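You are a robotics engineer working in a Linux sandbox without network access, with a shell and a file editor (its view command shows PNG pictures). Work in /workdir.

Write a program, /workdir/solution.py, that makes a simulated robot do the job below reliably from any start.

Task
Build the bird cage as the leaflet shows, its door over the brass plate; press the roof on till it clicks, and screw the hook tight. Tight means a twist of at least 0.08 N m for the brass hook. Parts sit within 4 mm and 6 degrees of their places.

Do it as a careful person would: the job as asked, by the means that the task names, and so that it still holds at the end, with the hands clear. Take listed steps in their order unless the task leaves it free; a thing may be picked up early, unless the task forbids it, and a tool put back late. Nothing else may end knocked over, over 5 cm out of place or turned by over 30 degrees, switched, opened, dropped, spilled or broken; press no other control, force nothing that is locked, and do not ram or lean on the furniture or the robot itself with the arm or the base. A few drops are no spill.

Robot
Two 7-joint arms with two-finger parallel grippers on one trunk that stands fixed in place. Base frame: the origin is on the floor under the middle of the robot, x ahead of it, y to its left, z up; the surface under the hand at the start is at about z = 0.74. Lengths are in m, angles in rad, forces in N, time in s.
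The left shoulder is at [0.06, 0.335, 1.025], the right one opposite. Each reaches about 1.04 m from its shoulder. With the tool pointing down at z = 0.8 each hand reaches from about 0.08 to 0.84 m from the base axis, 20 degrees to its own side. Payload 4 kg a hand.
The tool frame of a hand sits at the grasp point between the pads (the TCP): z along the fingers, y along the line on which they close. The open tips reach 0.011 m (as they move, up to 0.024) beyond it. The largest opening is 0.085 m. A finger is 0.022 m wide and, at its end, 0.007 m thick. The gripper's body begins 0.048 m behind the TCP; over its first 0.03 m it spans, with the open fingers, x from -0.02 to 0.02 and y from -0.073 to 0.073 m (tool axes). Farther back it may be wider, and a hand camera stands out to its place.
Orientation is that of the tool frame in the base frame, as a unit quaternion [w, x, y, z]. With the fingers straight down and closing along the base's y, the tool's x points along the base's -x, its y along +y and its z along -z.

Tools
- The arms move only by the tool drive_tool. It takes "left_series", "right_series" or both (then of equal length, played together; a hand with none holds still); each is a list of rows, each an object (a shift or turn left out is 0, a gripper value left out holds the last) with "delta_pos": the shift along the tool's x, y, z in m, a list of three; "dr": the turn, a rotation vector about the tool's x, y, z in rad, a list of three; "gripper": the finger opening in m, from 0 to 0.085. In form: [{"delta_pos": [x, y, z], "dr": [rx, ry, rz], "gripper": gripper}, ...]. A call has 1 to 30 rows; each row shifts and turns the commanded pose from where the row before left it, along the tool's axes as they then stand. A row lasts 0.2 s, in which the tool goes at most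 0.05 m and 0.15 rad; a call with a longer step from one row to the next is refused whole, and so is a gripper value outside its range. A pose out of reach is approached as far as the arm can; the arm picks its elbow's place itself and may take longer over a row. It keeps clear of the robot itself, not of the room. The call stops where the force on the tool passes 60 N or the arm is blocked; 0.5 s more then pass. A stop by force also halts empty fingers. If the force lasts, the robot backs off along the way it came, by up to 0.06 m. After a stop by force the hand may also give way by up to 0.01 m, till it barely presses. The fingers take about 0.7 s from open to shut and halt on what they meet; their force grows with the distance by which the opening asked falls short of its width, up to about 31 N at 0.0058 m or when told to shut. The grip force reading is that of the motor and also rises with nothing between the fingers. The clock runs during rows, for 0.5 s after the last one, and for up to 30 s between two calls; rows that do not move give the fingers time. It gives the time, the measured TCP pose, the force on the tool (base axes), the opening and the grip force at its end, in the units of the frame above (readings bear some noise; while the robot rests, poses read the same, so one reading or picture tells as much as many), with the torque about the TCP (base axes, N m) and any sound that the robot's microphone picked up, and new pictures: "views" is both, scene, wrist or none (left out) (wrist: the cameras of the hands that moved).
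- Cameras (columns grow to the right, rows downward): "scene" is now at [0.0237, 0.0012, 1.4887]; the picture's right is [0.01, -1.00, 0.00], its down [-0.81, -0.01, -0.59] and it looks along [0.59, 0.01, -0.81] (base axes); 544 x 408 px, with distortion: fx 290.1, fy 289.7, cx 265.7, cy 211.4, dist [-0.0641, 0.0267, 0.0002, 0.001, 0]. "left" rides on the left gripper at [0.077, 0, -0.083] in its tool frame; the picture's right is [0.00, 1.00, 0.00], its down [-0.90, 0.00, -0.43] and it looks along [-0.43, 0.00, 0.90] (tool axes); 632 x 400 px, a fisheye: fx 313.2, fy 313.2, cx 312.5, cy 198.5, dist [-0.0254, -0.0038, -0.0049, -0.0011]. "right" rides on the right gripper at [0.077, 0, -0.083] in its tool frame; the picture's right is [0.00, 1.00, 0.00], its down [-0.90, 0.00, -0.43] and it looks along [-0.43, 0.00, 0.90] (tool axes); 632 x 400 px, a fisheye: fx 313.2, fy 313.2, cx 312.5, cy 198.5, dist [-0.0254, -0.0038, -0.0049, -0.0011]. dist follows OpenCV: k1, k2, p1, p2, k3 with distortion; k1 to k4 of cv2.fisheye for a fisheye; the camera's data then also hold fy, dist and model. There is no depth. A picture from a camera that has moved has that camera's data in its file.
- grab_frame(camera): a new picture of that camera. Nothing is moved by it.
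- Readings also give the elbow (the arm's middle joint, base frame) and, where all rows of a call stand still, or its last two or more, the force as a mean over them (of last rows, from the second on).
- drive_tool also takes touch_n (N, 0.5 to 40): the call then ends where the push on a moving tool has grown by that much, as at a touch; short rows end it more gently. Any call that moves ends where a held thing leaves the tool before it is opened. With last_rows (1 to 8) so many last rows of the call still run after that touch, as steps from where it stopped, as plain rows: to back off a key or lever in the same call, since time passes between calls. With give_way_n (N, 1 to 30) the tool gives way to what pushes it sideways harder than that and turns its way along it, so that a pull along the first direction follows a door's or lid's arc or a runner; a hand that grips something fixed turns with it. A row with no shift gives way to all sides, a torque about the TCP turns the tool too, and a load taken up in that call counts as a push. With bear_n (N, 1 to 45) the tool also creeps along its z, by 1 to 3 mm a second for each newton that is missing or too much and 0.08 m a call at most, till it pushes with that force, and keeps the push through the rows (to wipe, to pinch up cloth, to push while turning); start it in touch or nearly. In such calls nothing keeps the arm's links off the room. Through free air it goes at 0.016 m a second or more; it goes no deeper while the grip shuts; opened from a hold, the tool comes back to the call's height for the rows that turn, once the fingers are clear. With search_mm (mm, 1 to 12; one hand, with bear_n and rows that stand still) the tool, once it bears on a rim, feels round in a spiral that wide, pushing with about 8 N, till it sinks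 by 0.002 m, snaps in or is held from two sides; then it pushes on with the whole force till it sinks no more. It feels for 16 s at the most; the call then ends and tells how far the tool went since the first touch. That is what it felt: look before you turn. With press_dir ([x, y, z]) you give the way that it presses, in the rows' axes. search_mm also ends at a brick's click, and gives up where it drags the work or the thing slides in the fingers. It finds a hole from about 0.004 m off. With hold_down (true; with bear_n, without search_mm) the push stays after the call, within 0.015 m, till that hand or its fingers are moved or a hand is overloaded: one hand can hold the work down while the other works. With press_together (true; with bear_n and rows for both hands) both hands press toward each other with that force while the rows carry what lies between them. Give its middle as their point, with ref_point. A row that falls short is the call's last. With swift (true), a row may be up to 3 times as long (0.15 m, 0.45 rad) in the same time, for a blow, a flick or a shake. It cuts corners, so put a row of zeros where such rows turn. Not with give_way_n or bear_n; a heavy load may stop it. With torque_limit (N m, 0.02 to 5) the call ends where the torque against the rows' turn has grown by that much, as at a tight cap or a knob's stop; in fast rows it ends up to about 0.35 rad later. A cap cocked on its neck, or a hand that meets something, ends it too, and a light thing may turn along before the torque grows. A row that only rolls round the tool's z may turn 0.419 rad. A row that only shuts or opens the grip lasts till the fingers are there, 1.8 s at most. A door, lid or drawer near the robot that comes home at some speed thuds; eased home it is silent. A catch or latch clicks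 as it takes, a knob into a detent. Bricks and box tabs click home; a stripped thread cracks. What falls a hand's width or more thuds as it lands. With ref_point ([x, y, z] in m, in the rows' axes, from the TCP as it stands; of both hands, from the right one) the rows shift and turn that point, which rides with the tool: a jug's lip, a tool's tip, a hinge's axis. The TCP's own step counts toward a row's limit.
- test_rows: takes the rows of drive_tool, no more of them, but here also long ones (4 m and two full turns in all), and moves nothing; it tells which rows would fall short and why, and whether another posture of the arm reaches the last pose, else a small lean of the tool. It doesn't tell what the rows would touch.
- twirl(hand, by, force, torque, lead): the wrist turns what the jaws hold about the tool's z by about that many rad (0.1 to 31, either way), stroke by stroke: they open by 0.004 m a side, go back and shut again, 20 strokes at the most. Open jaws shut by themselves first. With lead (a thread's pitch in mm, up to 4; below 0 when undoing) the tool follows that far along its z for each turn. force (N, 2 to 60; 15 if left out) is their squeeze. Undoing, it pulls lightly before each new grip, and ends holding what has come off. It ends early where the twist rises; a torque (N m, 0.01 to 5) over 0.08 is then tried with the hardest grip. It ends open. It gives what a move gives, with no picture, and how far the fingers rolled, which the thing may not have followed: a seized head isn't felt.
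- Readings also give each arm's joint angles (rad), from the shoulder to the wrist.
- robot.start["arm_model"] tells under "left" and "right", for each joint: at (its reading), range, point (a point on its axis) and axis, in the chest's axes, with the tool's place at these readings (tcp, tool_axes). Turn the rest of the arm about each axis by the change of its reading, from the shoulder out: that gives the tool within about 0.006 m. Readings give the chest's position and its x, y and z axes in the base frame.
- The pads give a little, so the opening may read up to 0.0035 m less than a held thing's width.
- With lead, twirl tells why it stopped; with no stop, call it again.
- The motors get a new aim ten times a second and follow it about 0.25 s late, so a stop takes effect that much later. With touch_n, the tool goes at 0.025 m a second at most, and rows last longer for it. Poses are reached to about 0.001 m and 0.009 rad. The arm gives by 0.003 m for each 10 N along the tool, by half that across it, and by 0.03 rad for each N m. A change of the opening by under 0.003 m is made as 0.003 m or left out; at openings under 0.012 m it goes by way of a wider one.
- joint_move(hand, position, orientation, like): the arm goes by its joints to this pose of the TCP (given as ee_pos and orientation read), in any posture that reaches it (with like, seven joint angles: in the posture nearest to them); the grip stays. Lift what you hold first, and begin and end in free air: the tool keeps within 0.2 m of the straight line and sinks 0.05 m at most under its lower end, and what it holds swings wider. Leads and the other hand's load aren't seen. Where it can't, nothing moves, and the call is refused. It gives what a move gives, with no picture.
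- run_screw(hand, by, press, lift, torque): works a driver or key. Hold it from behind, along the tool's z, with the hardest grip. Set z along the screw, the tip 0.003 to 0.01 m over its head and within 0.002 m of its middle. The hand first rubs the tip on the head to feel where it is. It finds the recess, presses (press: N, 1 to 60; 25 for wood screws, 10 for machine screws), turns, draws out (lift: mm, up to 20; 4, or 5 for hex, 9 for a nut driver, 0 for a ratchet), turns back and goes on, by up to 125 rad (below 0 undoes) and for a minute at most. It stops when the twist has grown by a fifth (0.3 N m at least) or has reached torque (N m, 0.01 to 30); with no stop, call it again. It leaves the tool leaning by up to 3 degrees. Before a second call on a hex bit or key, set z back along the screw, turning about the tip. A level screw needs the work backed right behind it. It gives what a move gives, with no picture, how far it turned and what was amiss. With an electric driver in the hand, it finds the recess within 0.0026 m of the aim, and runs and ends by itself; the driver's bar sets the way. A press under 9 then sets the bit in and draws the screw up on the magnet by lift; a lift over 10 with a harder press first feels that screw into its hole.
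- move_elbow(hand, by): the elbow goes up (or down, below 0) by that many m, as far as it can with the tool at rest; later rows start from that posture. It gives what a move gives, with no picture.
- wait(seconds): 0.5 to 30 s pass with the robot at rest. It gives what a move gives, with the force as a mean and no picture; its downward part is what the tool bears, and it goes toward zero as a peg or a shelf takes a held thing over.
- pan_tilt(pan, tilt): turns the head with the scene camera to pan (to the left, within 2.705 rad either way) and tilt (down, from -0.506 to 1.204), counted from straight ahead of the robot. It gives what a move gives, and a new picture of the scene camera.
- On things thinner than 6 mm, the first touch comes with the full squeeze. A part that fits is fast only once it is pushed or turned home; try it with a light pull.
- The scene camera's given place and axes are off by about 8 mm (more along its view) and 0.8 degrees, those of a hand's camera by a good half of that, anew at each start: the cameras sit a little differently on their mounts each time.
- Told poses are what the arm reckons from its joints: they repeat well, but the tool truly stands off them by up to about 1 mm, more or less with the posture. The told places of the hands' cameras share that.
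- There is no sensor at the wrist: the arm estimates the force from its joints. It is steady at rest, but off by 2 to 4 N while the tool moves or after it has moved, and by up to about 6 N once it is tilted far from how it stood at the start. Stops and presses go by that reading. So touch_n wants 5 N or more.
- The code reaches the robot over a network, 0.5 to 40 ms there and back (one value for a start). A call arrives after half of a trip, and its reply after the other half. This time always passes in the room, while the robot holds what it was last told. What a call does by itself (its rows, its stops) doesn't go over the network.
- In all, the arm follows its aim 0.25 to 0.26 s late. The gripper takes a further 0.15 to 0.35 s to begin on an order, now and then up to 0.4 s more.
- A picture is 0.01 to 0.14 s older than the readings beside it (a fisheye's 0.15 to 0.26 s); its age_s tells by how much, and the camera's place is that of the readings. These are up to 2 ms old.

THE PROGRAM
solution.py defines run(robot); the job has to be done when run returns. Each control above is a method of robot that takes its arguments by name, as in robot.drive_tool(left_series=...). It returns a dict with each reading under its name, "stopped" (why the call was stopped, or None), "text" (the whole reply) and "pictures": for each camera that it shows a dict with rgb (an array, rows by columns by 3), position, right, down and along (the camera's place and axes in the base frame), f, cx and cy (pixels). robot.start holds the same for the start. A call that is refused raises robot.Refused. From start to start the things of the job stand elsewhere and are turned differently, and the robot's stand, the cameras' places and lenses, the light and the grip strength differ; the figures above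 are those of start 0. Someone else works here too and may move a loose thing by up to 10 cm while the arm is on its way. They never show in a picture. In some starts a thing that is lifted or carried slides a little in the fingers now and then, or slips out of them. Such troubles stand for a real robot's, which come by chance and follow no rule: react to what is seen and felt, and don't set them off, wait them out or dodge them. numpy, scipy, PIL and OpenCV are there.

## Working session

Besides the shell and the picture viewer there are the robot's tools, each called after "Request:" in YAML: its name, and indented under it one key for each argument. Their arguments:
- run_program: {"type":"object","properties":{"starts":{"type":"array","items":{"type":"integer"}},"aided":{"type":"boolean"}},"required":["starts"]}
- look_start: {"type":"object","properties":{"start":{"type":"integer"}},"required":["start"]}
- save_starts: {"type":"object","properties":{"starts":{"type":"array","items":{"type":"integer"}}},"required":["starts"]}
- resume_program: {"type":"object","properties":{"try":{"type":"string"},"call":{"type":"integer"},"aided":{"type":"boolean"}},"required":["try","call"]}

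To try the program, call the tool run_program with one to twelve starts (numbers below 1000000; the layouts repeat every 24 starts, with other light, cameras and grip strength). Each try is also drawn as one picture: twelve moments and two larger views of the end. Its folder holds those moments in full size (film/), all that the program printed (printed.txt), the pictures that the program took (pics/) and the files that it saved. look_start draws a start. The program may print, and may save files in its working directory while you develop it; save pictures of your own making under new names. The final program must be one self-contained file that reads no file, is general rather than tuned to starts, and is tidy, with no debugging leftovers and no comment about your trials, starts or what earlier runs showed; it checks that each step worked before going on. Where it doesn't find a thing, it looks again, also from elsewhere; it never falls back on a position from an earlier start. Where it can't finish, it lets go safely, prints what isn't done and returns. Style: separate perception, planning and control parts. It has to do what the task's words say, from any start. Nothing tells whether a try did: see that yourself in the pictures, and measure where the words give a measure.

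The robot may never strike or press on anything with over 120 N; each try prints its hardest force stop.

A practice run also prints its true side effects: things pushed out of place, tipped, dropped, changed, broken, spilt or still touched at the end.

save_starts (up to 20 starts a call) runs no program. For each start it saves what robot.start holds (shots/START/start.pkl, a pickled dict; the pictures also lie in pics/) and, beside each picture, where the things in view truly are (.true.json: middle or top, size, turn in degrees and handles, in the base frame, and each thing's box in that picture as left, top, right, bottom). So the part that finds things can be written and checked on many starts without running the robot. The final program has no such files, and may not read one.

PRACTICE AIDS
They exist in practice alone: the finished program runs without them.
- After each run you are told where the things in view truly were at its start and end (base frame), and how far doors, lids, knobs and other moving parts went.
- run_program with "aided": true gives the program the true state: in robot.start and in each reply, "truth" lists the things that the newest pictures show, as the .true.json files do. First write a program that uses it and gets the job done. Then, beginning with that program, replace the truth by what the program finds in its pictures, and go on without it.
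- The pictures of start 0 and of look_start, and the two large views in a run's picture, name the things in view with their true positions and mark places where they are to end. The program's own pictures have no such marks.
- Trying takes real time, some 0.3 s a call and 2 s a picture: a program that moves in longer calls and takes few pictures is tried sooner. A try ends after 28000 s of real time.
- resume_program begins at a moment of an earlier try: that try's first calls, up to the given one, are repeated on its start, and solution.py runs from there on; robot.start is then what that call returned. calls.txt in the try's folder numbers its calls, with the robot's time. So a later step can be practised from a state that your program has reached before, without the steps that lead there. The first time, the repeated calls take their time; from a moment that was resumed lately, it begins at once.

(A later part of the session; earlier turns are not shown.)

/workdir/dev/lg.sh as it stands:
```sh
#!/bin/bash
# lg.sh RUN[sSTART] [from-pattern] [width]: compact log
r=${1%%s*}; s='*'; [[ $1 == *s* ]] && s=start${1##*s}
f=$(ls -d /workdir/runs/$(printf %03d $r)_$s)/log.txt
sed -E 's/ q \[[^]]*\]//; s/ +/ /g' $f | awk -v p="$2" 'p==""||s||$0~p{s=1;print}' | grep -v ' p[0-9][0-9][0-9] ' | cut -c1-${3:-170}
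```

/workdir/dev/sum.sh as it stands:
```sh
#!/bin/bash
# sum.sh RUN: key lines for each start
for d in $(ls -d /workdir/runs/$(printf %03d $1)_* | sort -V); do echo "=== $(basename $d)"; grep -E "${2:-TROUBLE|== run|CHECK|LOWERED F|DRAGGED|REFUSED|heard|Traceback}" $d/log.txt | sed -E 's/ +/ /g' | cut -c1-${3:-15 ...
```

Request:
run_program:
  starts: [24,25,26,27,28,29,30,31,32,33,34,35]
  aided: true

```text
start 24: the program ran to its end; ended at 1753 s after 789 calls; force stops 0; side effects: none; picture: runs/036_start24/film.png
truly, at the start (base frame, m): side grille middle [0.72, 0.22, 0.832], turned -92.0 degrees; side grille middle [0.775, 0.218, 0.832], turned -92.0 degrees; back grille middle [0.844, 0.216, 0.832], turned -92.0 degrees; front grille middle [0.659, 0.222, 0.832], turned -92.0 degrees; sliding door middle [0.466, -0.299, 0.794], turned -90.0 degrees; floor pan middle [0.557, 0.195, 0.751], turned -89.0 degrees; wooden perch middle [0.511, 0.378, 0.772], turned -86.0 degrees; seed cup middle [0.48, -0.171, 0.755], turned -105.0 degrees; seed cup middle [0.55, -0.269, 0.755], turned -101.0 degrees; cage roof middle [0.728, -0.295, 0.771], turned -78.0 degrees; brass hook middle [0.476, -0.369, 0.79], turned 0.0 degrees; perch holder middle [0.511, 0.378, 0.757], turned -86.0 degrees; door holder middle [0.475, -0.324, 0.761], turned -90.0 degrees; grille holder middle [0.748, 0.219, 0.765], turned -92.0 degrees; cage frame middle [0.615, -0.02, 0.834], turned -90.0 degrees
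truly, at the end (base frame, m): side grille middle [0.625, -0.112, 0.844], turned 3.0 degrees; side grille middle [0.617, 0.064, 0.844], turned -177.0 degrees; back grille middle [0.695, -0.019, 0.844], turned 93.0 degrees; front grille middle [0.52, -0.029, 0.844], turned -87.0 degrees; sliding door middle [0.51, -0.029, 0.822], turned -87.0 degrees; floor pan middle [0.621, -0.024, 0.769], turned -87.0 degrees; wooden perch middle [0.621, -0.024, 0.846], turned -87.0 degrees; seed cup middle [0.692, -0.061, 0.857], turned -98.0 degrees; seed cup middle [0.689, 0.024, 0.857], turned 173.0 degrees; cage roof middle [0.62, -0.023, 0.952], turned -87.0 degrees; brass hook middle [0.62, -0.023, 1.004], turned 6.0 degrees; door holder middle [0.475, -0.324, 0.761], turned -90.0 degrees; perch holder middle [0.511, 0.378, 0.757], turned -86.0 degrees
The floor pan is in place.
The first side grille is in place.
The second side grille is in place.
The back grille is in place.
The first seed cup is in place.
The second seed cup is in place.
The perch is in place.
The front grille is in place.
Trouble: the sliding door is 8 mm and 6 degrees off its place.
The sliding door is in place.
The roof is in place.
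The hook is in place.
The cage is built, the roof has clicked and the hook is tight.

start 25: the program ran to its end; ended at 1650 s after 736 calls; force stops 0; side effects: none; picture: runs/036_start25/film.png
truly, at the start (base frame, m): side grille middle [0.735, 0.238, 0.832], turned -88.0 degrees; side grille middle [0.79, 0.24, 0.832], turned -88.0 degrees; back grille middle [0.858, 0.242, 0.832], turned -88.0 degrees; front grille middle [0.673, 0.235, 0.832], turned -88.0 degrees; sliding door middle [0.547, -0.389, 0.794], turned -108.0 degrees; floor pan middle [0.532, 0.204, 0.751], turned -90.0 degrees; wooden perch middle [0.574, 0.389, 0.772], turned -115.0 degrees; seed cup middle [0.467, -0.152, 0.755], turned -68.0 degrees; seed cup middle [0.573, -0.213, 0.755], turned -71.0 degrees; cage roof middle [0.72, -0.28, 0.771], turned -90.0 degrees; brass hook middle [0.534, -0.458, 0.79], turned -18.0 degrees; cage frame middle [0.615, -0.02, 0.834], turned -90.0 degrees; door holder middle [0.548, -0.415, 0.761], turned -108.0 degrees
truly, at the end (base frame, m): side grille middle [0.617, -0.109, 0.844], turned 0.0 degrees; side grille middle [0.616, 0.067, 0.844], turned -180.0 degrees; back grille middle [0.691, -0.02, 0.844], turned 90.0 degrees; front grille middle [0.517, -0.021, 0.844], turned -90.0 degrees; sliding door middle [0.507, -0.021, 0.822], turned -90.0 degrees; floor pan middle [0.617, -0.02, 0.769], turned -90.0 degrees; wooden perch middle [0.617, -0.021, 0.846], turned -90.0 degrees; seed cup middle [0.686, 0.023, 0.857], turned -24.0 degrees; seed cup middle [0.686, -0.064, 0.857], turned -173.0 degrees; cage roof middle [0.616, -0.021, 0.952], turned -90.0 degrees; brass hook middle [0.616, -0.021, 1.004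], turned 1.0 degrees; door holder middle [0.548, -0.415, 0.761], turned -108.0 degrees
The floor pan is in place.
The first side grille is in place.
The second side grille is in place.
Trouble: the back grille is 4 mm and 1 degrees off its place.
The back grille is in place.
The first seed cup is in place.
The second seed cup is in place.
The perch is in place.
The front grille is in place.
The sliding door is in place.
The roof is in place.
The hook is in place.
The cage is built, the roof has clicked and the hook is tight.

start 26: the program ran to its end; ended at 1618 s after 725 calls; force stops 0; side effects: none; picture: runs/036_start26/film.png
truly, at the start (base frame, m): side grille middle [0.713, 0.21, 0.832], turned -91.0 degrees; side grille middle [0.768, 0.209, 0.832], turned -91.0 degrees; back grille middle [0.837, 0.207, 0.832], turned -91.0 degrees; front grille middle [0.652, 0.211, 0.832], turned -91.0 degrees; sliding door middle [0.503, -0.381, 0.794], turned -85.0 degrees; floor pan middle [0.533, 0.192, 0.751], turned -93.0 degrees; wooden perch middle [0.539, 0.378, 0.772], turned -66.0 degrees; seed cup middle [0.542, -0.197, 0.755], turned -92.0 degrees; seed cup middle [0.461, -0.15, 0.755], turned -70.0 degrees; cage roof middle [0.701, -0.264, 0.771], turned -90.0 degrees; brass hook middle [0.518, -0.45, 0.79], turned 5.0 degrees; perch holder middle [0.539, 0.378, 0.757], turned -66.0 degrees; cage frame middle [0.615, -0.02, 0.834], turned -90.0 degrees; door holder middle [0.514, -0.405, 0.761], turned -85.0 degrees; grille holder middle [0.741, 0.209, 0.765], turned -91.0 degrees
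truly, at the end (base frame, m): side grille middle [0.615, -0.107, 0.844], turned 1.0 degrees; side grille middle [0.613, 0.069, 0.844], turned -179.0 degrees; back grille middle [0.688, -0.019, 0.844], turned 91.0 degrees; front grille middle [0.513, -0.021, 0.844], turned -89.0 degrees; sliding door middle [0.503, -0.021, 0.822], turned -90.0 degrees; floor pan middle [0.613, -0.019, 0.769], turned -89.0 degrees; wooden perch middle [0.614, -0.019, 0.846], turned -89.0 degrees; seed cup middle [0.683, -0.063, 0.857], turned 134.0 degrees; seed cup middle [0.681, 0.024, 0.857], turned -154.0 degrees; cage roof middle [0.613, -0.019, 0.952], turned -89.0 degrees; brass hook middle [0.613, -0.019, 1.004], turned 3.0 degrees; door holder middle [0.515, -0.405, 0.761], turned -85.0 degrees; perch holder middle [0.539, 0.378, 0.757], turned -66.0 degrees
Trouble: the floor pan has shifted too far in the fingers.
The floor pan is in place.
The first side grille is in place.
The second side grille is in place.
The back grille is in place.
The first seed cup is in place.
The second seed cup is in place.
The perch is in place.
The front grille is in place.
The sliding door is in place.
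The roof is in place.
The hook is in place.
The cage is built, the roof has clicked and the hook is tight.

start 27: the program ran to its end; ended at 1554 s after 721 calls; force stops 0; side effects: none; picture: runs/036_start27/film.png
truly, at the start (base frame, m): side grille middle [0.752, 0.228, 0.832], turned -83.0 degrees; side grille middle [0.806, 0.235, 0.832], turned -83.0 degrees; back grille middle [0.874, 0.243, 0.832], turned -83.0 degrees; front grille middle [0.69, 0.221, 0.832], turned -83.0 degrees; sliding door middle [0.49, -0.328, 0.794], turned -97.0 degrees; floor pan middle [0.545, 0.191, 0.751], turned -80.0 degrees; wooden perch middle [0.506, 0.38, 0.772], turned -74.0 degrees; seed cup middle [0.538, -0.191, 0.755], turned -88.0 degrees; seed cup middle [0.466, -0.14, 0.755], turned -93.0 degrees; cage roof middle [0.722, -0.27, 0.771], turned -97.0 degrees; brass hook middle [0.491, -0.399, 0.79], turned -7.0 degrees; door holder middle [0.496, -0.354, 0.761], turned -97.0 degrees; perch holder middle [0.506, 0.38, 0.757], turned -74.0 degrees; cage frame middle [0.615, -0.02, 0.834], turned -90.0 degrees
truly, at the end (base frame, m): side grille middle [0.616, -0.108, 0.844], turned 0.0 degrees; side grille middle [0.617, 0.068, 0.844], turned 180.0 degrees; back grille middle [0.691, -0.02, 0.844], turned 90.0 degrees; front grille middle [0.516, -0.018, 0.844], turned -90.0 degrees; sliding door middle [0.516, -0.019, 0.803], turned -90.0 degrees; floor pan middle [0.615, -0.02, 0.769], turned -90.0 degrees; wooden perch middle [0.616, -0.02, 0.846], turned -90.0 degrees; seed cup middle [0.686, 0.024, 0.857], turned -175.0 degrees; seed cup middle [0.685, -0.063, 0.857], turned -74.0 degrees; cage roof middle [0.722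, -0.27, 0.771], turned -97.0 degrees; brass hook middle [0.491, -0.399, 0.79], turned -6.0 degrees; door holder middle [0.496, -0.354, 0.761], turned -96.0 degrees; perch holder middle [0.506, 0.38, 0.757], turned -74.0 degrees
The floor pan is in place.
The first side grille is in place.
The second side grille is in place.
The back grille is in place.
The first seed cup is in place.
The second seed cup is in place.
The perch is in place.
The front grille is in place.
Trouble: the sliding door is 8 mm and 1 degrees off its place.
Trouble: the sliding door is not where it was.
Trouble: the sliding door is not where it was.
Trouble: the sliding door is not where it was.
Trouble: the sliding door is not where it was.
Trouble: the sliding door is not where it was.
Not done: sliding door, roof, hook.

start 28: the program ran to its end; ended at 1479 s after 669 calls; force stops 0; side effects: none; picture: runs/036_start28/film.png
truly, at the start (base frame, m): side grille middle [0.767, 0.283, 0.832], turned -108.0 degrees; side grille middle [0.819, 0.266, 0.832], turned -108.0 degrees; back grille middle [0.884, 0.246, 0.832], turned -108.0 degrees; front grille middle [0.708, 0.302, 0.832], turned -108.0 degrees; sliding door middle [0.465, -0.344, 0.794], turned -94.0 degrees; floor pan middle [0.532, 0.179, 0.751], turned -90.0 degrees; wooden perch middle [0.514, 0.388, 0.772], turned -101.0 degrees; seed cup middle [0.468, -0.116, 0.755], turned -91.0 degrees; seed cup middle [0.481, -0.211, 0.755], turned -68.0 degrees; cage roof middle [0.703, -0.267, 0.771], turned -82.0 degrees; brass hook middle [0.47, -0.414, 0.79], turned -4.0 degrees; door holder middle [0.473, -0.369, 0.761], turned -94.0 degrees; cage frame middle [0.615, -0.02, 0.834], turned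 -90.0 degrees; perch holder middle [0.514, 0.388, 0.757], turned -101.0 degrees; grille holder middle [0.793, 0.275, 0.765], turned -108.0 degrees
truly, at the end (base frame, m): side grille middle [0.615, -0.108, 0.844], turned 0.0 degrees; side grille middle [0.616, 0.068, 0.844], turned 180.0 degrees; back grille middle [0.689, -0.021, 0.844], turned 90.0 degrees; front grille middle [0.515, -0.021, 0.844], turned -90.0 degrees; sliding door middle [0.505, -0.021, 0.822], turned -91.0 degrees; floor pan middle [0.615, -0.019, 0.769], turned -90.0 degrees; wooden perch middle [0.616, -0.021, 0.846], turned -90.0 degrees; seed cup middle [0.684, 0.023, 0.857], turned -22.0 degrees; seed cup middle [0.684, -0.065, 0.857], turned -37.0 degrees; cage roof middle [0.615, -0.02, 0.952], turned -90.0 degrees; brass hook middle [0.615, -0.02, 1.004], turned 1.0 degrees; door holder middle [0.473, -0.369, 0.761], turned -94.0 degrees; perch holder middle [0.514, 0.388, 0.757], turned -101.0 degrees
The floor pan is in place.
The first side grille is in place.
The second side grille is in place.
The back grille is in place.
The first seed cup is in place.
The second seed cup is in place.
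The perch is in place.
The front grille is in place.
The sliding door is in place.
The roof is in place.
The hook is in place.
The cage is built, the roof has clicked and the hook is tight.

start 29: the program ran to its end; ended at 1505 s after 664 calls; force stops 0; side effects: none; picture: runs/036_start29/film.png
truly, at the start (base frame, m): side grille middle [0.751, 0.284, 0.832], turned -79.0 degrees; side grille middle [0.805, 0.294, 0.832], turned -79.0 degrees; back grille middle [0.872, 0.307, 0.832], turned -79.0 degrees; front grille middle [0.69, 0.272, 0.832], turned -79.0 degrees; sliding door middle [0.513, -0.331, 0.794], turned -93.0 degrees; floor pan middle [0.517, 0.188, 0.751], turned -84.0 degrees; wooden perch middle [0.5, 0.38, 0.772], turned -115.0 degrees; seed cup middle [0.53, -0.178, 0.755], turned -87.0 degrees; seed cup middle [0.497, -0.255, 0.755], turned -94.0 degrees; cage roof middle [0.706, -0.275, 0.771], turned -96.0 degrees; brass hook middle [0.519, -0.401, 0.79], turned -3.0 degrees; door holder middle [0.521, -0.356, 0.761], turned -93.0 degrees; cage frame middle [0.615, -0.02, 0.834], turned -90.0 degrees
truly, at the end (base frame, m): side grille middle [0.615, -0.107, 0.844], turned 0.0 degrees; side grille middle [0.614, 0.068, 0.844], turned -180.0 degrees; back grille middle [0.689, -0.018, 0.844], turned 90.0 degrees; front grille middle [0.515, -0.019, 0.844], turned -90.0 degrees; sliding door middle [0.505, -0.019, 0.822], turned -90.0 degrees; floor pan middle [0.615, -0.02, 0.769], turned -90.0 degrees; wooden perch middle [0.614, -0.018, 0.846], turned -89.0 degrees; seed cup middle [0.685, -0.061, 0.857], turned 133.0 degrees; seed cup middle [0.684, 0.024, 0.857], turned -15.0 degrees;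 cage roof middle [0.614, -0.02, 0.952], turned -90.0 degrees; brass hook middle [0.614, -0.02, 1.004], turned 3.0 degrees; perch holder middle [0.5, 0.38, 0.757], turned -115.0 degrees; door holder middle [0.521, -0.356, 0.761], turned -93.0 degrees
The floor pan is in place.
The first side grille is in place.
The second side grille is in place.
The back grille is in place.
The first seed cup is in place.
The second seed cup is in place.
The perch is in place.
The front grille is in place.
The sliding door is in place.
The roof is in place.
The hook is in place.
The cage is built, the roof has clicked and the hook is tight.

start 30: the program ran to its end; ended at 1624 s after 729 calls; force stops 0; side effects: none; picture: runs/036_start30/film.png
truly, at the start (base frame, m): side grille middle [0.733, 0.233, 0.832], turned -101.0 degrees; side grille middle [0.787, 0.222, 0.832], turned -101.0 degrees; back grille middle [0.854, 0.209, 0.832], turned -101.0 degrees; front grille middle [0.673, 0.245, 0.832], turned -101.0 degrees; sliding door middle [0.535, -0.385, 0.794], turned -92.0 degrees; floor pan middle [0.55, 0.19, 0.751], turned -90.0 degrees; wooden perch middle [0.539, 0.373, 0.772], turned -108.0 degrees; seed cup middle [0.46, -0.158, 0.755], turned -93.0 degrees; seed cup middle [0.552, -0.244, 0.755], turned -124.0 degrees; cage roof middle [0.72, -0.292, 0.771], turned -89.0 degrees; brass hook middle [0.541, -0.456, 0.79], turned -2.0 degrees; door holder middle [0.543, -0.411, 0.761], turned -92.0 degrees; cage frame middle [0.615, -0.02, 0.834], turned -90.0 degrees; perch holder middle [0.539, 0.373, 0.757], turned -108.0 degrees
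truly, at the end (base frame, m): side grille middle [0.616, -0.108, 0.844], turned 0.0 degrees; side grille middle [0.615, 0.068, 0.844], turned 180.0 degrees; back grille middle [0.69, -0.02, 0.844], turned 90.0 degrees; front grille middle [0.515, -0.02, 0.844], turned -90.0 degrees; sliding door middle [0.505, -0.02, 0.822], turned -90.0 degrees; floor pan middle [0.615, -0.021, 0.769], turned -90.0 degrees; wooden perch middle [0.616, -0.019, 0.846], turned -90.0 degrees; seed cup middle [0.685, -0.063, 0.857], turned -61.0 degrees; seed cup middle [0.685, 0.023, 0.857], turned 154.0 degrees; cage roof middle [0.615, -0.02, 0.952], turned -90.0 degrees; brass hook middle [0.615, -0.02, 1.004], turned 2.0 degrees; perch holder middle [0.539, 0.373, 0.757], turned -108.0 degrees; door holder middle [0.543, -0.411, 0.761], turned -93.0 degrees
Trouble: the floor pan slipped out of the fingers.
The floor pan is in place.
The first side grille is in place.
The second side grille is in place.
The back grille is in place.
The first seed cup is in place.
The second seed cup is in place.
The perch is in place.
The front grille is in place.
The sliding door is in place.
The roof is in place.
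The hook is in place.
The cage is built, the roof has clicked and the hook is tight.

start 31: the program ran to its end; ended at 1416 s after 659 calls; force stops 0; side effects: none; picture: runs/036_start31/film.png
truly, at the start (base frame, m): side grille middle [0.723, 0.251, 0.832], turned -98.0 degrees; side grille middle [0.777, 0.243, 0.832], turned -98.0 degrees; back grille middle [0.845, 0.234, 0.832], turned -98.0 degrees; front grille middle [0.662, 0.259, 0.832], turned -98.0 degrees; sliding door middle [0.462, -0.252, 0.794], turned -96.0 degrees; floor pan middle [0.536, 0.187, 0.751], turned -92.0 degrees; wooden perch middle [0.539, 0.392, 0.772], turned -89.0 degrees; seed cup middle [0.571, -0.176, 0.755], turned -92.0 degrees; seed cup middle [0.577, -0.281, 0.755], turned -85.0 degrees; cage roof middle [0.73, -0.27, 0.771], turned -86.0 degrees; brass hook middle [0.464, -0.322, 0.79], turned -6.0 degrees; door holder middle [0.468, -0.278, 0.761], turned -96.0 degrees; perch holder middle [0.539, 0.392, 0.757], turned -89.0 degrees; cage frame middle [0.615, -0.02, 0.834], turned -90.0 degrees; grille holder middle [0.751, 0.247, 0.765], turned -98.0 degrees
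truly, at the end (base frame, m): side grille middle [0.616, -0.108, 0.844], turned 0.0 degrees; side grille middle [0.615, 0.068, 0.844], turned 180.0 degrees; back grille middle [0.69, -0.02, 0.844], turned 90.0 degrees; front grille middle [0.515, -0.02, 0.844], turned -90.0 degrees; sliding door middle [0.505, -0.02, 0.822], turned -91.0 degrees; floor pan middle [0.615, -0.019, 0.769], turned -90.0 degrees; wooden perch middle [0.616, -0.019, 0.846], turned -90.0 degrees; seed cup middle [0.685, -0.064, 0.857], turned 142.0 degrees; seed cup middle [0.685, 0.023, 0.857], turned -162.0 degrees; cage roof middle [0.615, -0.02, 0.952], turned -90.0 degrees; brass hook middle [0.615, -0.02, 1.004], turned 0.0 degrees; door holder middle [0.468, -0.278, 0.761], turned -95.0 degrees; perch holder middle [0.539, 0.392, 0.757], turned -89.0 degrees
The floor pan is in place.
The first side grille is in place.
The second side grille is in place.
The back grille is in place.
The first seed cup is in place.
The second seed cup is in place.
The perch is in place.
The front grille is in place.
The sliding door is in place.
The roof is in place.
The hook is in place.
The cage is built, the roof has clicked and the hook is tight.

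start 32: the program ran to its end; ended at 1428 s after 655 calls; force stops 0; side effects: none; picture: runs/036_start32/film.png
truly, at the start (base frame, m): side grille middle [0.725, 0.255, 0.832], turned -98.0 degrees; side grille middle [0.779, 0.247, 0.832], turned -98.0 degrees; back grille middle [0.847, 0.237, 0.832], turned -98.0 degrees; front grille middle [0.664, 0.263, 0.832], turned -98.0 degrees; sliding door middle [0.519, -0.37, 0.794], turned -90.0 degrees; floor pan middle [0.529, 0.183, 0.751], turned -85.0 degrees; wooden perch middle [0.551, 0.375, 0.772], turned -63.0 degrees; seed cup middle [0.553, -0.17, 0.755], turned -87.0 degrees; seed cup middle [0.477, -0.247, 0.755], turned -125.0 degrees; cage roof middle [0.71, -0.262, 0.771], turned -94.0 degrees; brass hook middle [0.529, -0.44, 0.79], turned 0.0 degrees; cage frame middle [0.615, -0.02, 0.834], turned -90.0 degrees; door holder middle [0.529, -0.395, 0.761], turned -90.0 degrees
truly, at the end (base frame, m): side grille middle [0.615, -0.108, 0.844], turned 0.0 degrees; side grille middle [0.614, 0.069, 0.844], turned -180.0 degrees; back grille middle [0.689, -0.019, 0.844], turned 90.0 degrees; front grille middle [0.514, -0.019, 0.844], turned -90.0 degrees; sliding door middle [0.504, -0.019, 0.822], turned -90.0 degrees; floor pan middle [0.615, -0.019, 0.769], turned -90.0 degrees; wooden perch middle [0.614, -0.018, 0.846], turned -90.0 degrees; seed cup middle [0.683, 0.023, 0.857], turned -169.0 degrees; seed cup middle [0.684, -0.063, 0.857], turned -65.0 degrees; cage roof middle [0.614, -0.019, 0.952], turned -90.0 degrees; brass hook middle [0.614, -0.019, 1.004], turned 3.0 degrees; door holder middle [0.528, -0.394, 0.761], turned -89.0 degrees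; perch holder middle [0.551, 0.375, 0.757], turned -63.0 degrees
The floor pan is in place.
The first side grille is in place.
The second side grille is in place.
The back grille is in place.
The first seed cup is in place.
The second seed cup is in place.
The perch is in place.
The front grille is in place.
The sliding door is in place.
The roof is in place.
The hook is in place.
The cage is built, the roof has clicked and the hook is tight.

start 33: the program ran to its end; ended at 1436 s after 648 calls; force stops 0; side effects: none; picture: runs/036_start33/film.png
truly, at the start (base frame, m): side grille middle [0.746, 0.266, 0.832], turned -63.0 degrees; side grille middle [0.796, 0.29, 0.832], turned -63.0 degrees; back grille middle [0.857, 0.321, 0.832], turned -63.0 degrees; front grille middle [0.691, 0.238, 0.832], turned -63.0 degrees; sliding door middle [0.466, -0.34, 0.794], turned -83.0 degrees; floor pan middle [0.526, 0.187, 0.751], turned -80.0 degrees; wooden perch middle [0.531, 0.378, 0.772], turned -70.0 degrees; seed cup middle [0.486, -0.167, 0.755], turned -68.0 degrees; seed cup middle [0.459, -0.24, 0.755], turned -93.0 degrees; cage roof middle [0.705, -0.288, 0.771], turned -88.0 degrees; brass hook middle [0.484, -0.408, 0.79], turned 7.0 degrees; cage frame middle [0.615, -0.02, 0.834], turned -90.0 degrees; door holder middle [0.478, -0.364, 0.761], turned -83.0 degrees
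truly, at the end (base frame, m): side grille middle [0.616, -0.108, 0.844], turned 0.0 degrees; side grille middle [0.614, 0.068, 0.844], turned -180.0 degrees; back grille middle [0.689, -0.02, 0.844], turned 90.0 degrees; front grille middle [0.515, -0.02, 0.844], turned -90.0 degrees; sliding door middle [0.505, -0.02, 0.822], turned -90.0 degrees; floor pan middle [0.615, -0.02, 0.769], turned -90.0 degrees; wooden perch middle [0.615, -0.02, 0.846], turned -90.0 degrees; seed cup middle [0.684, 0.023, 0.857], turned -155.0 degrees; seed cup middle [0.685, -0.064, 0.857], turned -33.0 degrees; cage roof middle [0.615, -0.02, 0.952], turned -90.0 degrees; brass hook middle [0.615, -0.02, 1.004], turned 3.0 degrees; door holder middle [0.478, -0.364, 0.761], turned -83.0 degrees; perch holder middle [0.531, 0.378, 0.757], turned -70.0 degrees
The floor pan is in place.
The first side grille is in place.
The second side grille is in place.
The back grille is in place.
The first seed cup is in place.
The second seed cup is in place.
The perch is in place.
The front grille is in place.
The sliding door is in place.
The roof is in place.
The hook is in place.
The cage is built, the roof has clicked and the hook is tight.

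start 34: the program ran to its end; ended at 1472 s after 660 calls; force stops 0; side effects: none; picture: runs/036_start34/film.png
truly, at the start (base frame, m): side grille middle [0.724, 0.259, 0.832], turned -83.0 degrees; side grille middle [0.778, 0.265, 0.832], turned -83.0 degrees; back grille middle [0.846, 0.273, 0.832], turned -83.0 degrees; front grille middle [0.662, 0.252, 0.832], turned -83.0 degrees; sliding door middle [0.509, -0.363, 0.794], turned -126.0 degrees; floor pan middle [0.532, 0.18, 0.751], turned -87.0 degrees; wooden perch middle [0.503, 0.368, 0.772], turned -66.0 degrees; seed cup middle [0.512, -0.167, 0.755], turned -108.0 degrees; seed cup middle [0.517, -0.278, 0.755], turned -63.0 degrees; cage roof middle [0.693, -0.291, 0.771], turned -92.0 degrees; brass hook middle [0.476, -0.425, 0.79], turned -36.0 degrees; door holder middle [0.502, -0.388, 0.761], turned -126.0 degrees; cage frame middle [0.615, -0.02, 0.834], turned -90.0 degrees
truly, at the end (base frame, m): side grille middle [0.615, -0.108, 0.844], turned 0.0 degrees; side grille middle [0.614, 0.068, 0.844], turned 180.0 degrees; back grille middle [0.69, -0.021, 0.844], turned 90.0 degrees; front grille middle [0.515, -0.02, 0.844], turned -90.0 degrees; sliding door middle [0.505, -0.02, 0.822], turned -90.0 degrees; floor pan middle [0.615, -0.019, 0.769], turned -90.0 degrees; wooden perch middle [0.615, -0.02, 0.846], turned -90.0 degrees; seed cup middle [0.684, -0.064, 0.857], turned 176.0 degrees; seed cup middle [0.685, 0.024, 0.857], turned 26.0 degrees; cage roof middle [0.615, -0.02, 0.952], turned -90.0 degrees; brass hook middle [0.615, -0.02, 1.004], turned 0.0 degrees; door holder middle [0.501, -0.389, 0.761], turned -125.0 degrees;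 perch holder middle [0.503, 0.368, 0.757], turned -66.0 degrees
The floor pan is in place.
The first side grille is in place.
The second side grille is in place.
The back grille is in place.
The first seed cup is in place.
The second seed cup is in place.
The perch is in place.
The front grille is in place.
The sliding door is in place.
The roof is in place.
The hook is in place.
The cage is built, the roof has clicked and the hook is tight.

start 35: the program ran to its end; ended at 1480 s after 644 calls; force stops 0; side effects: none; picture: runs/036_start35/film.png
truly, at the start (base frame, m): side grille middle [0.732, 0.247, 0.832], turned -99.0 degrees; side grille middle [0.787, 0.239, 0.832], turned -99.0 degrees; back grille middle [0.854, 0.229, 0.832], turned -99.0 degrees; front grille middle [0.671, 0.257, 0.832], turned -99.0 degrees; sliding door middle [0.515, -0.345, 0.794], turned -99.0 degrees; floor pan middle [0.551, 0.183, 0.751], turned -84.0 degrees; wooden perch middle [0.485, 0.384, 0.772], turned -107.0 degrees; seed cup middle [0.463, -0.163, 0.755], turned -66.0 degrees; seed cup middle [0.564, -0.167, 0.755], turned -91.0 degrees; cage roof middle [0.716, -0.314, 0.771], turned -88.0 degrees; brass hook middle [0.513, -0.416, 0.79], turned -9.0 degrees; door holder middle [0.52, -0.371, 0.761], turned -99.0 degrees; cage frame middle [0.615, -0.02, 0.834], turned -90.0 degrees; perch holder middle [0.485, 0.384, 0.757], turned -107.0 degrees
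truly, at the end (base frame, m): side grille middle [0.615, -0.11, 0.844], turned -2.0 degrees; side grille middle [0.618, 0.066, 0.844], turned 179.0 degrees; back grille middle [0.691, -0.024, 0.844], turned 89.0 degrees; front grille middle [0.516, -0.02, 0.844], turned -91.0 degrees; sliding door middle [0.507, -0.02, 0.822], turned -92.0 degrees; floor pan middle [0.616, -0.022, 0.769], turned -91.0 degrees; wooden perch middle [0.616, -0.021, 0.846], turned -91.0 degrees; seed cup middle [0.685, -0.067, 0.857], turned -37.0 degrees; seed cup middle [0.687, 0.019, 0.857], turned -123.0 degrees; cage roof middle [0.616, -0.022, 0.952], turned -91.0 degrees; brass hook middle [0.616, -0.022, 1.004], turned 0.0 degrees; perch holder middle [0.485, 0.384, 0.757], turned -107.0 degrees; door holder middle [0.52, -0.371, 0.761], turned -99.0 degrees
The floor pan is in place.
The first side grille is in place.
The second side grille is in place.
The back grille is in place.
The first seed cup is in place.
The second seed cup is in place.
The perch is in place.
The front grille is in place.
The sliding door is in place.
The roof is in place.
The hook is in place.
The cage is built, the roof has clicked and the hook is tight.
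```

```bash
cd /workdir; cp -r src dev/src_run36; dev/sum.sh 36 'TROUBLE|LOWERED F|REFUSED|thud|crash|Traceback' 130; dev/lg.sh 36s27 '== run sliding' 200 | grep -v "cage frame:[0-9./]* | cage" | head -48
```

```text
=== 036_start24
TROUBLE the robot refused joint_move: it found no way there; nothing moved #320
 REFUSED the robot refused joint_move: it found no way there; nothing moved {'position': array([0.54, 0.17, 1.06]), 'orientation':
 LOWERED False [-0.32 -0.79 56.35 0.26 0.01 0.15]
 LOWERED False [ 0.03 -1.47 56.33 0.08 0.02 0.01]
 LOWERED False [-0.35 -0.59 55.98 0.19 -0.1 -0.35]
 LOWERED False [-0.13 -1.26 56.01 -0.08 0.15 -0.11]
 LOWERED False [ 0.38 -1.19 55.95 -0.02 0.15 -0.1 ]
 LOWERED False [-1.48 -1.99 56.3 -0.03 0.12 0.08]
 LOWERED False [-0.57 0.71 55.14 0.1 -0.04 0.1 ]
TROUBLE the sliding door is 8 mm and 6 degrees off its place #610
 >> heard: thud
=== 036_start25
 LOWERED False [ -0.64 0.37 148.23 0.14 0.55 -0.09]
TROUBLE the back grille is 4 mm and 1 degrees off its place #288
=== 036_start26
TROUBLE the floor pan has shifted too far in the fingers #68
 LOWERED False [-2.03 -0.19 5.69 0.06 0.57 0.03]
=== 036_start27
 LOWERED False [ -0.52 0.38 147.81 -0.03 0.01 -0.15]
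 LOWERED False [-0.29 0.18 54.49 0.14 0.28 -0.19]
 LOWERED False [-0.18 -1.68 56.55 0.1 -0.18 -0.23]
 LOWERED False [-0.16 -1.67 56.11 -0.19 -0.27 -0.21]
TROUBLE the sliding door is 8 mm and 1 degrees off its place #599
TROUBLE the sliding door is not where it was #624
TROUBLE the sliding door is not where it was #648
TROUBLE the sliding door is not where it was #673
TROUBLE the sliding door is not where it was #695
TROUBLE the sliding door is not where it was #719
TROUBLE too many tries #719
=== 036_start28
 LOWERED False [ -0.62 0.64 148.55 0.11 0.04 0.23]
=== 036_start29
=== 036_start30
TROUBLE the floor pan slipped out of the fingers #52
=== 036_start31
=== 036_start32
 LOWERED False [-0.87 0.24 8.65 0.02 0.16 0.23]
=== 036_start33
=== 036_start34
 LOWERED False [ 0.16 -0.39 6.24 -0.04 0.3 -0.08]
 LOWERED False [-0.41 0.31 10.84 -0.03 0.19 -0.15]
 LOWERED False [-0.31 0.3 11.01 -0.13 -0.13 0.07]
=== 036_start35
== run sliding door right cost 3.9 
 #515 l drive 3 [0.5206, 0.0128, 1.0303] F [-0.8, -0.1, 0.0] [0.0, 0.11, 0.01] w 0.0139 ey 0.36 t 962.2
 #516 l joint 0 [0.3302, 0.3802, 1.1399] F [-1.5, 1.4, 0.0] [-0.17, -0.01, -0.25] w 0.0139 ey 0.33 t 966.5
 #517 r drive 5 [0.349, -0.0994, 1.0423] F [2.4, 1.6, 1.5] [-0.21, 0.34, 0.02] w 0.0853 ey -0.28 t 968.0
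 #518 r joint 0 [0.4774, -0.3271, 1.0298] F [0.6, 4.0, 1.3] [-0.51, 0.08, -0.21] w 0.0853 ey -0.44 t 984.1
 #519 r drive 1 [0.4773, -0.3272, 1.0298] F [0.6, 4.0, 1.2] [-0.51, 0.08, -0.22] w 0.0325 ey -0.44 t 985.4
 FIT door holder:0.83 | door holder [ 0.6 0.4 0. 0. 0. -0. ] n 268
 FIT sliding door:0.82 | sliding door [ 0.1 0.2 0. 0.3 0. -0.1] n 100
 FIT hook:0.61 | hook [-0. -0. 0. -0.5 0. 0.2] n 55
 FIT door holder:0.83 | door holder [-0. -0.2 0. 0. 0. -0. ] n 154
 #522 r drive 4 [0.4677, -0.3262, 0.8855] F [0.0, 1.1, 0.5] [-0.12, -0.07, -0.02] w 0.0325 ey -0.45 t 988.1
 FIT door holder:0.65 | door holder [-0.2 -0.3 0. 0. 0. 0.1] n 311
 FIT sliding door:0.67 | sliding door [-0. 0.3 0. 0. 0. 0.2] n 91
 FIT hook:0.67 | hook [ 0.3 -0.1 0. 0.5 0. -0.3] n 80
 FIT door holder:0.52 | door holder [-0.2 0.9 0. 0. 0. 0.7] n 175
 #525 r drive 1 [0.4675, -0.3257, 0.8753] F [-0.5, 2.4, 0.1] [-0.22, -0.14, -0.25] w 0.0325 ey -0.45 t 990.2
 #526 r drive 8 {'touch_n': 9} [0.4775, -0.3276, 0.836] F [-0.7, 2.1, 0.4] [-0.34, -0.2, -0.15] w 0.0325 ey -0.44 t 992.3
 #527 r drive 1 [0.4776, -0.3274, 0.8368] F [-0.9, 2.3, 0.2] [-0.31, -0.24, -0.1] w 0.0139 ey -0.45 t 993.6
== lift sliding door 
 #528 r drive 12 [0.478, -0.3274, 1.023] F [1.1, 3.0, 2.0] [-0.31, 0.24, -0.26] w 0.0139 ey -0.44 t 996.5
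== carry_over sliding door 
 FIT sliding door:0.55 | sliding door [ 1.8 -0.3 1.5 0.3 -3.8 -0.3] n 108
 FIT sliding door:0.51 | sliding door [ 2. 0.1 1.3 0.6 -4. 0.5] n 110
 FIT sliding door:0.49 | sliding door [ 0.2 -0. -5.3 0.5 -4. 0.3] n 105
 FIT sliding door:0.52 | sliding door [ -3.9 -0.4 -11. 0.3 -3.2 0.4] n 95
 HOLD [ 1.5 -0.5 1.9 0.4 -4. -0.5] 0.5s
 #531 l joint 0 [0.4483, 0.1613, 1.0302] F [-0.4, 0.2, -1.4] [-0.35, 0.31, 0.08] w 0.0139 ey 0.33 t 1006.8
 #532 l drive 3 [0.4729, 0.1185, 0.9556] F [0.9, 0.9, -1.9] [-0.34, 0.42, -0.02] w 0.0853 ey 0.32 t 1008.4
 #533 r drive 13 [0.4816, -0.019, 1.025] F [1.7, 0.7, 1.7] [-0.15, 0.18, -0.04] w 0.0139 ey -0.30 t 1011.5
 FIT sliding door:0.61/0.83 cage frame:0.64/0.76 front grille:0.61/0.67 | sliding door [-0.1 -0.4 -0.3 -0.4 2.6 0.1] cage frame [0. 0. 0. 0. 0. 0.] front grille [ 0.2 0.1 0. -0.1 0. 0. ] n 1374
 HOLD [ 1.5 -0.9 1.5 -0.1 -1.3 -0.4] 2.5s
 BRING [-1.19 -4.02 -0.35 -2.41 0.46 0.22]
 #538 r drive 5 {'touch_n': 9} [0.4826, -0.0193, 1.0244] F [-1.3, 0.1, 1.3] [0.0, -0.13, 0.05] w 0.0139 ey -0.30 t 1017.5
 FIT sliding door:0.56/0.88 cage frame:0.59/0.71 front grille:0.61/0.66 | sliding door [ 0.3 -0.2 -0.1 0.2 -0.1 0.1] cage frame [0. 0. 0. 0. 0. 0.] front grille [ 0.1 0.2 -0. -0.1 0. 0. ] n 1367
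 HOLD [ 1.8 -1. 1.4 0.1 -1.4 -0.3] 2.5s
 BRING [ 0.14 0.35 0.2 0.21 -0.14 0.03]
 #543 r drive 4 {'touch_n': 9} [0.4826, -0.0191, 1.0241] F [-1.1, 1.1, 0.8] [-0.12, 0.0, 0.01] w 0.0139 ey -0.30 t 1023.4
 ENDCOST 2.0
 ENDCOST 3.5
 #544 r drive 19 {'touch_n': 9} [0.4825, -0.0195, 0.9327] F [0.8, 1.6, 0.4] [-0.28, 0.07, -0.07] w 0.0139 ey -0.29 t 1027.7
== insert sliding door 
 FIT sliding door:0.42/0.57 cage frame:0.63/0.73 front grille:0.71/0.70 | sliding door [-0.2 -0. 0.4 -0.3 0.2 0.1] cage frame [0. 0. 0. 0. 0. 0.] front grille [ 0.2 0.3 -0. -0.1 0. 0. ] n 1219
 FIT sliding door:0.41/0.59 cage frame:0.64/0.72 front grille:0.70/0.69 | sliding door [-0.1 0. 0.4 -0.3 0.2 0.1] cage frame [0. 0. 0. 0. 0. 0.] front grille [ 0.1 0. -0.1 -0. 0. 0. ] n 1220
 FIT sliding door:0.35/0.51 cage frame:0.64/0.73 front grille:0.70/0.69 | sliding door [-1.6 0.3 -8.8 0.1 -1. -0.1] cage frame [0. 0. 0. 0. 0. 0.] front grille [ 0. 0.1 -0.1 -0. 0. -0. ] n 1215
 FIT sliding door:0.37/0.42 cage frame:0.64/0.73 front grille:0.64/0.67 | sliding door [-0.1 0.1 -5.4 -0.2 -1.4 0.2] cage frame [0. 0. 0. 0. 0. 0.] front grille [ 0.1 0.1 -0. 0. 0. 0. ] n 1212
 HOLD [ 1.7 -1. 1.8 -0.2 -1.3 -0.2] 6.5s
 BRING [ -0.42 -11.59 10.57 0.09 0.14 0.04]
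 #549 r drive 7 {'touch_n': 9} [0.494, -0.0196, 0.9219] F [1.4, 0.6, 1.4] [-0.03, 0.28, 0.06] w 0.0139 ey -0.29 t 1038.2
```

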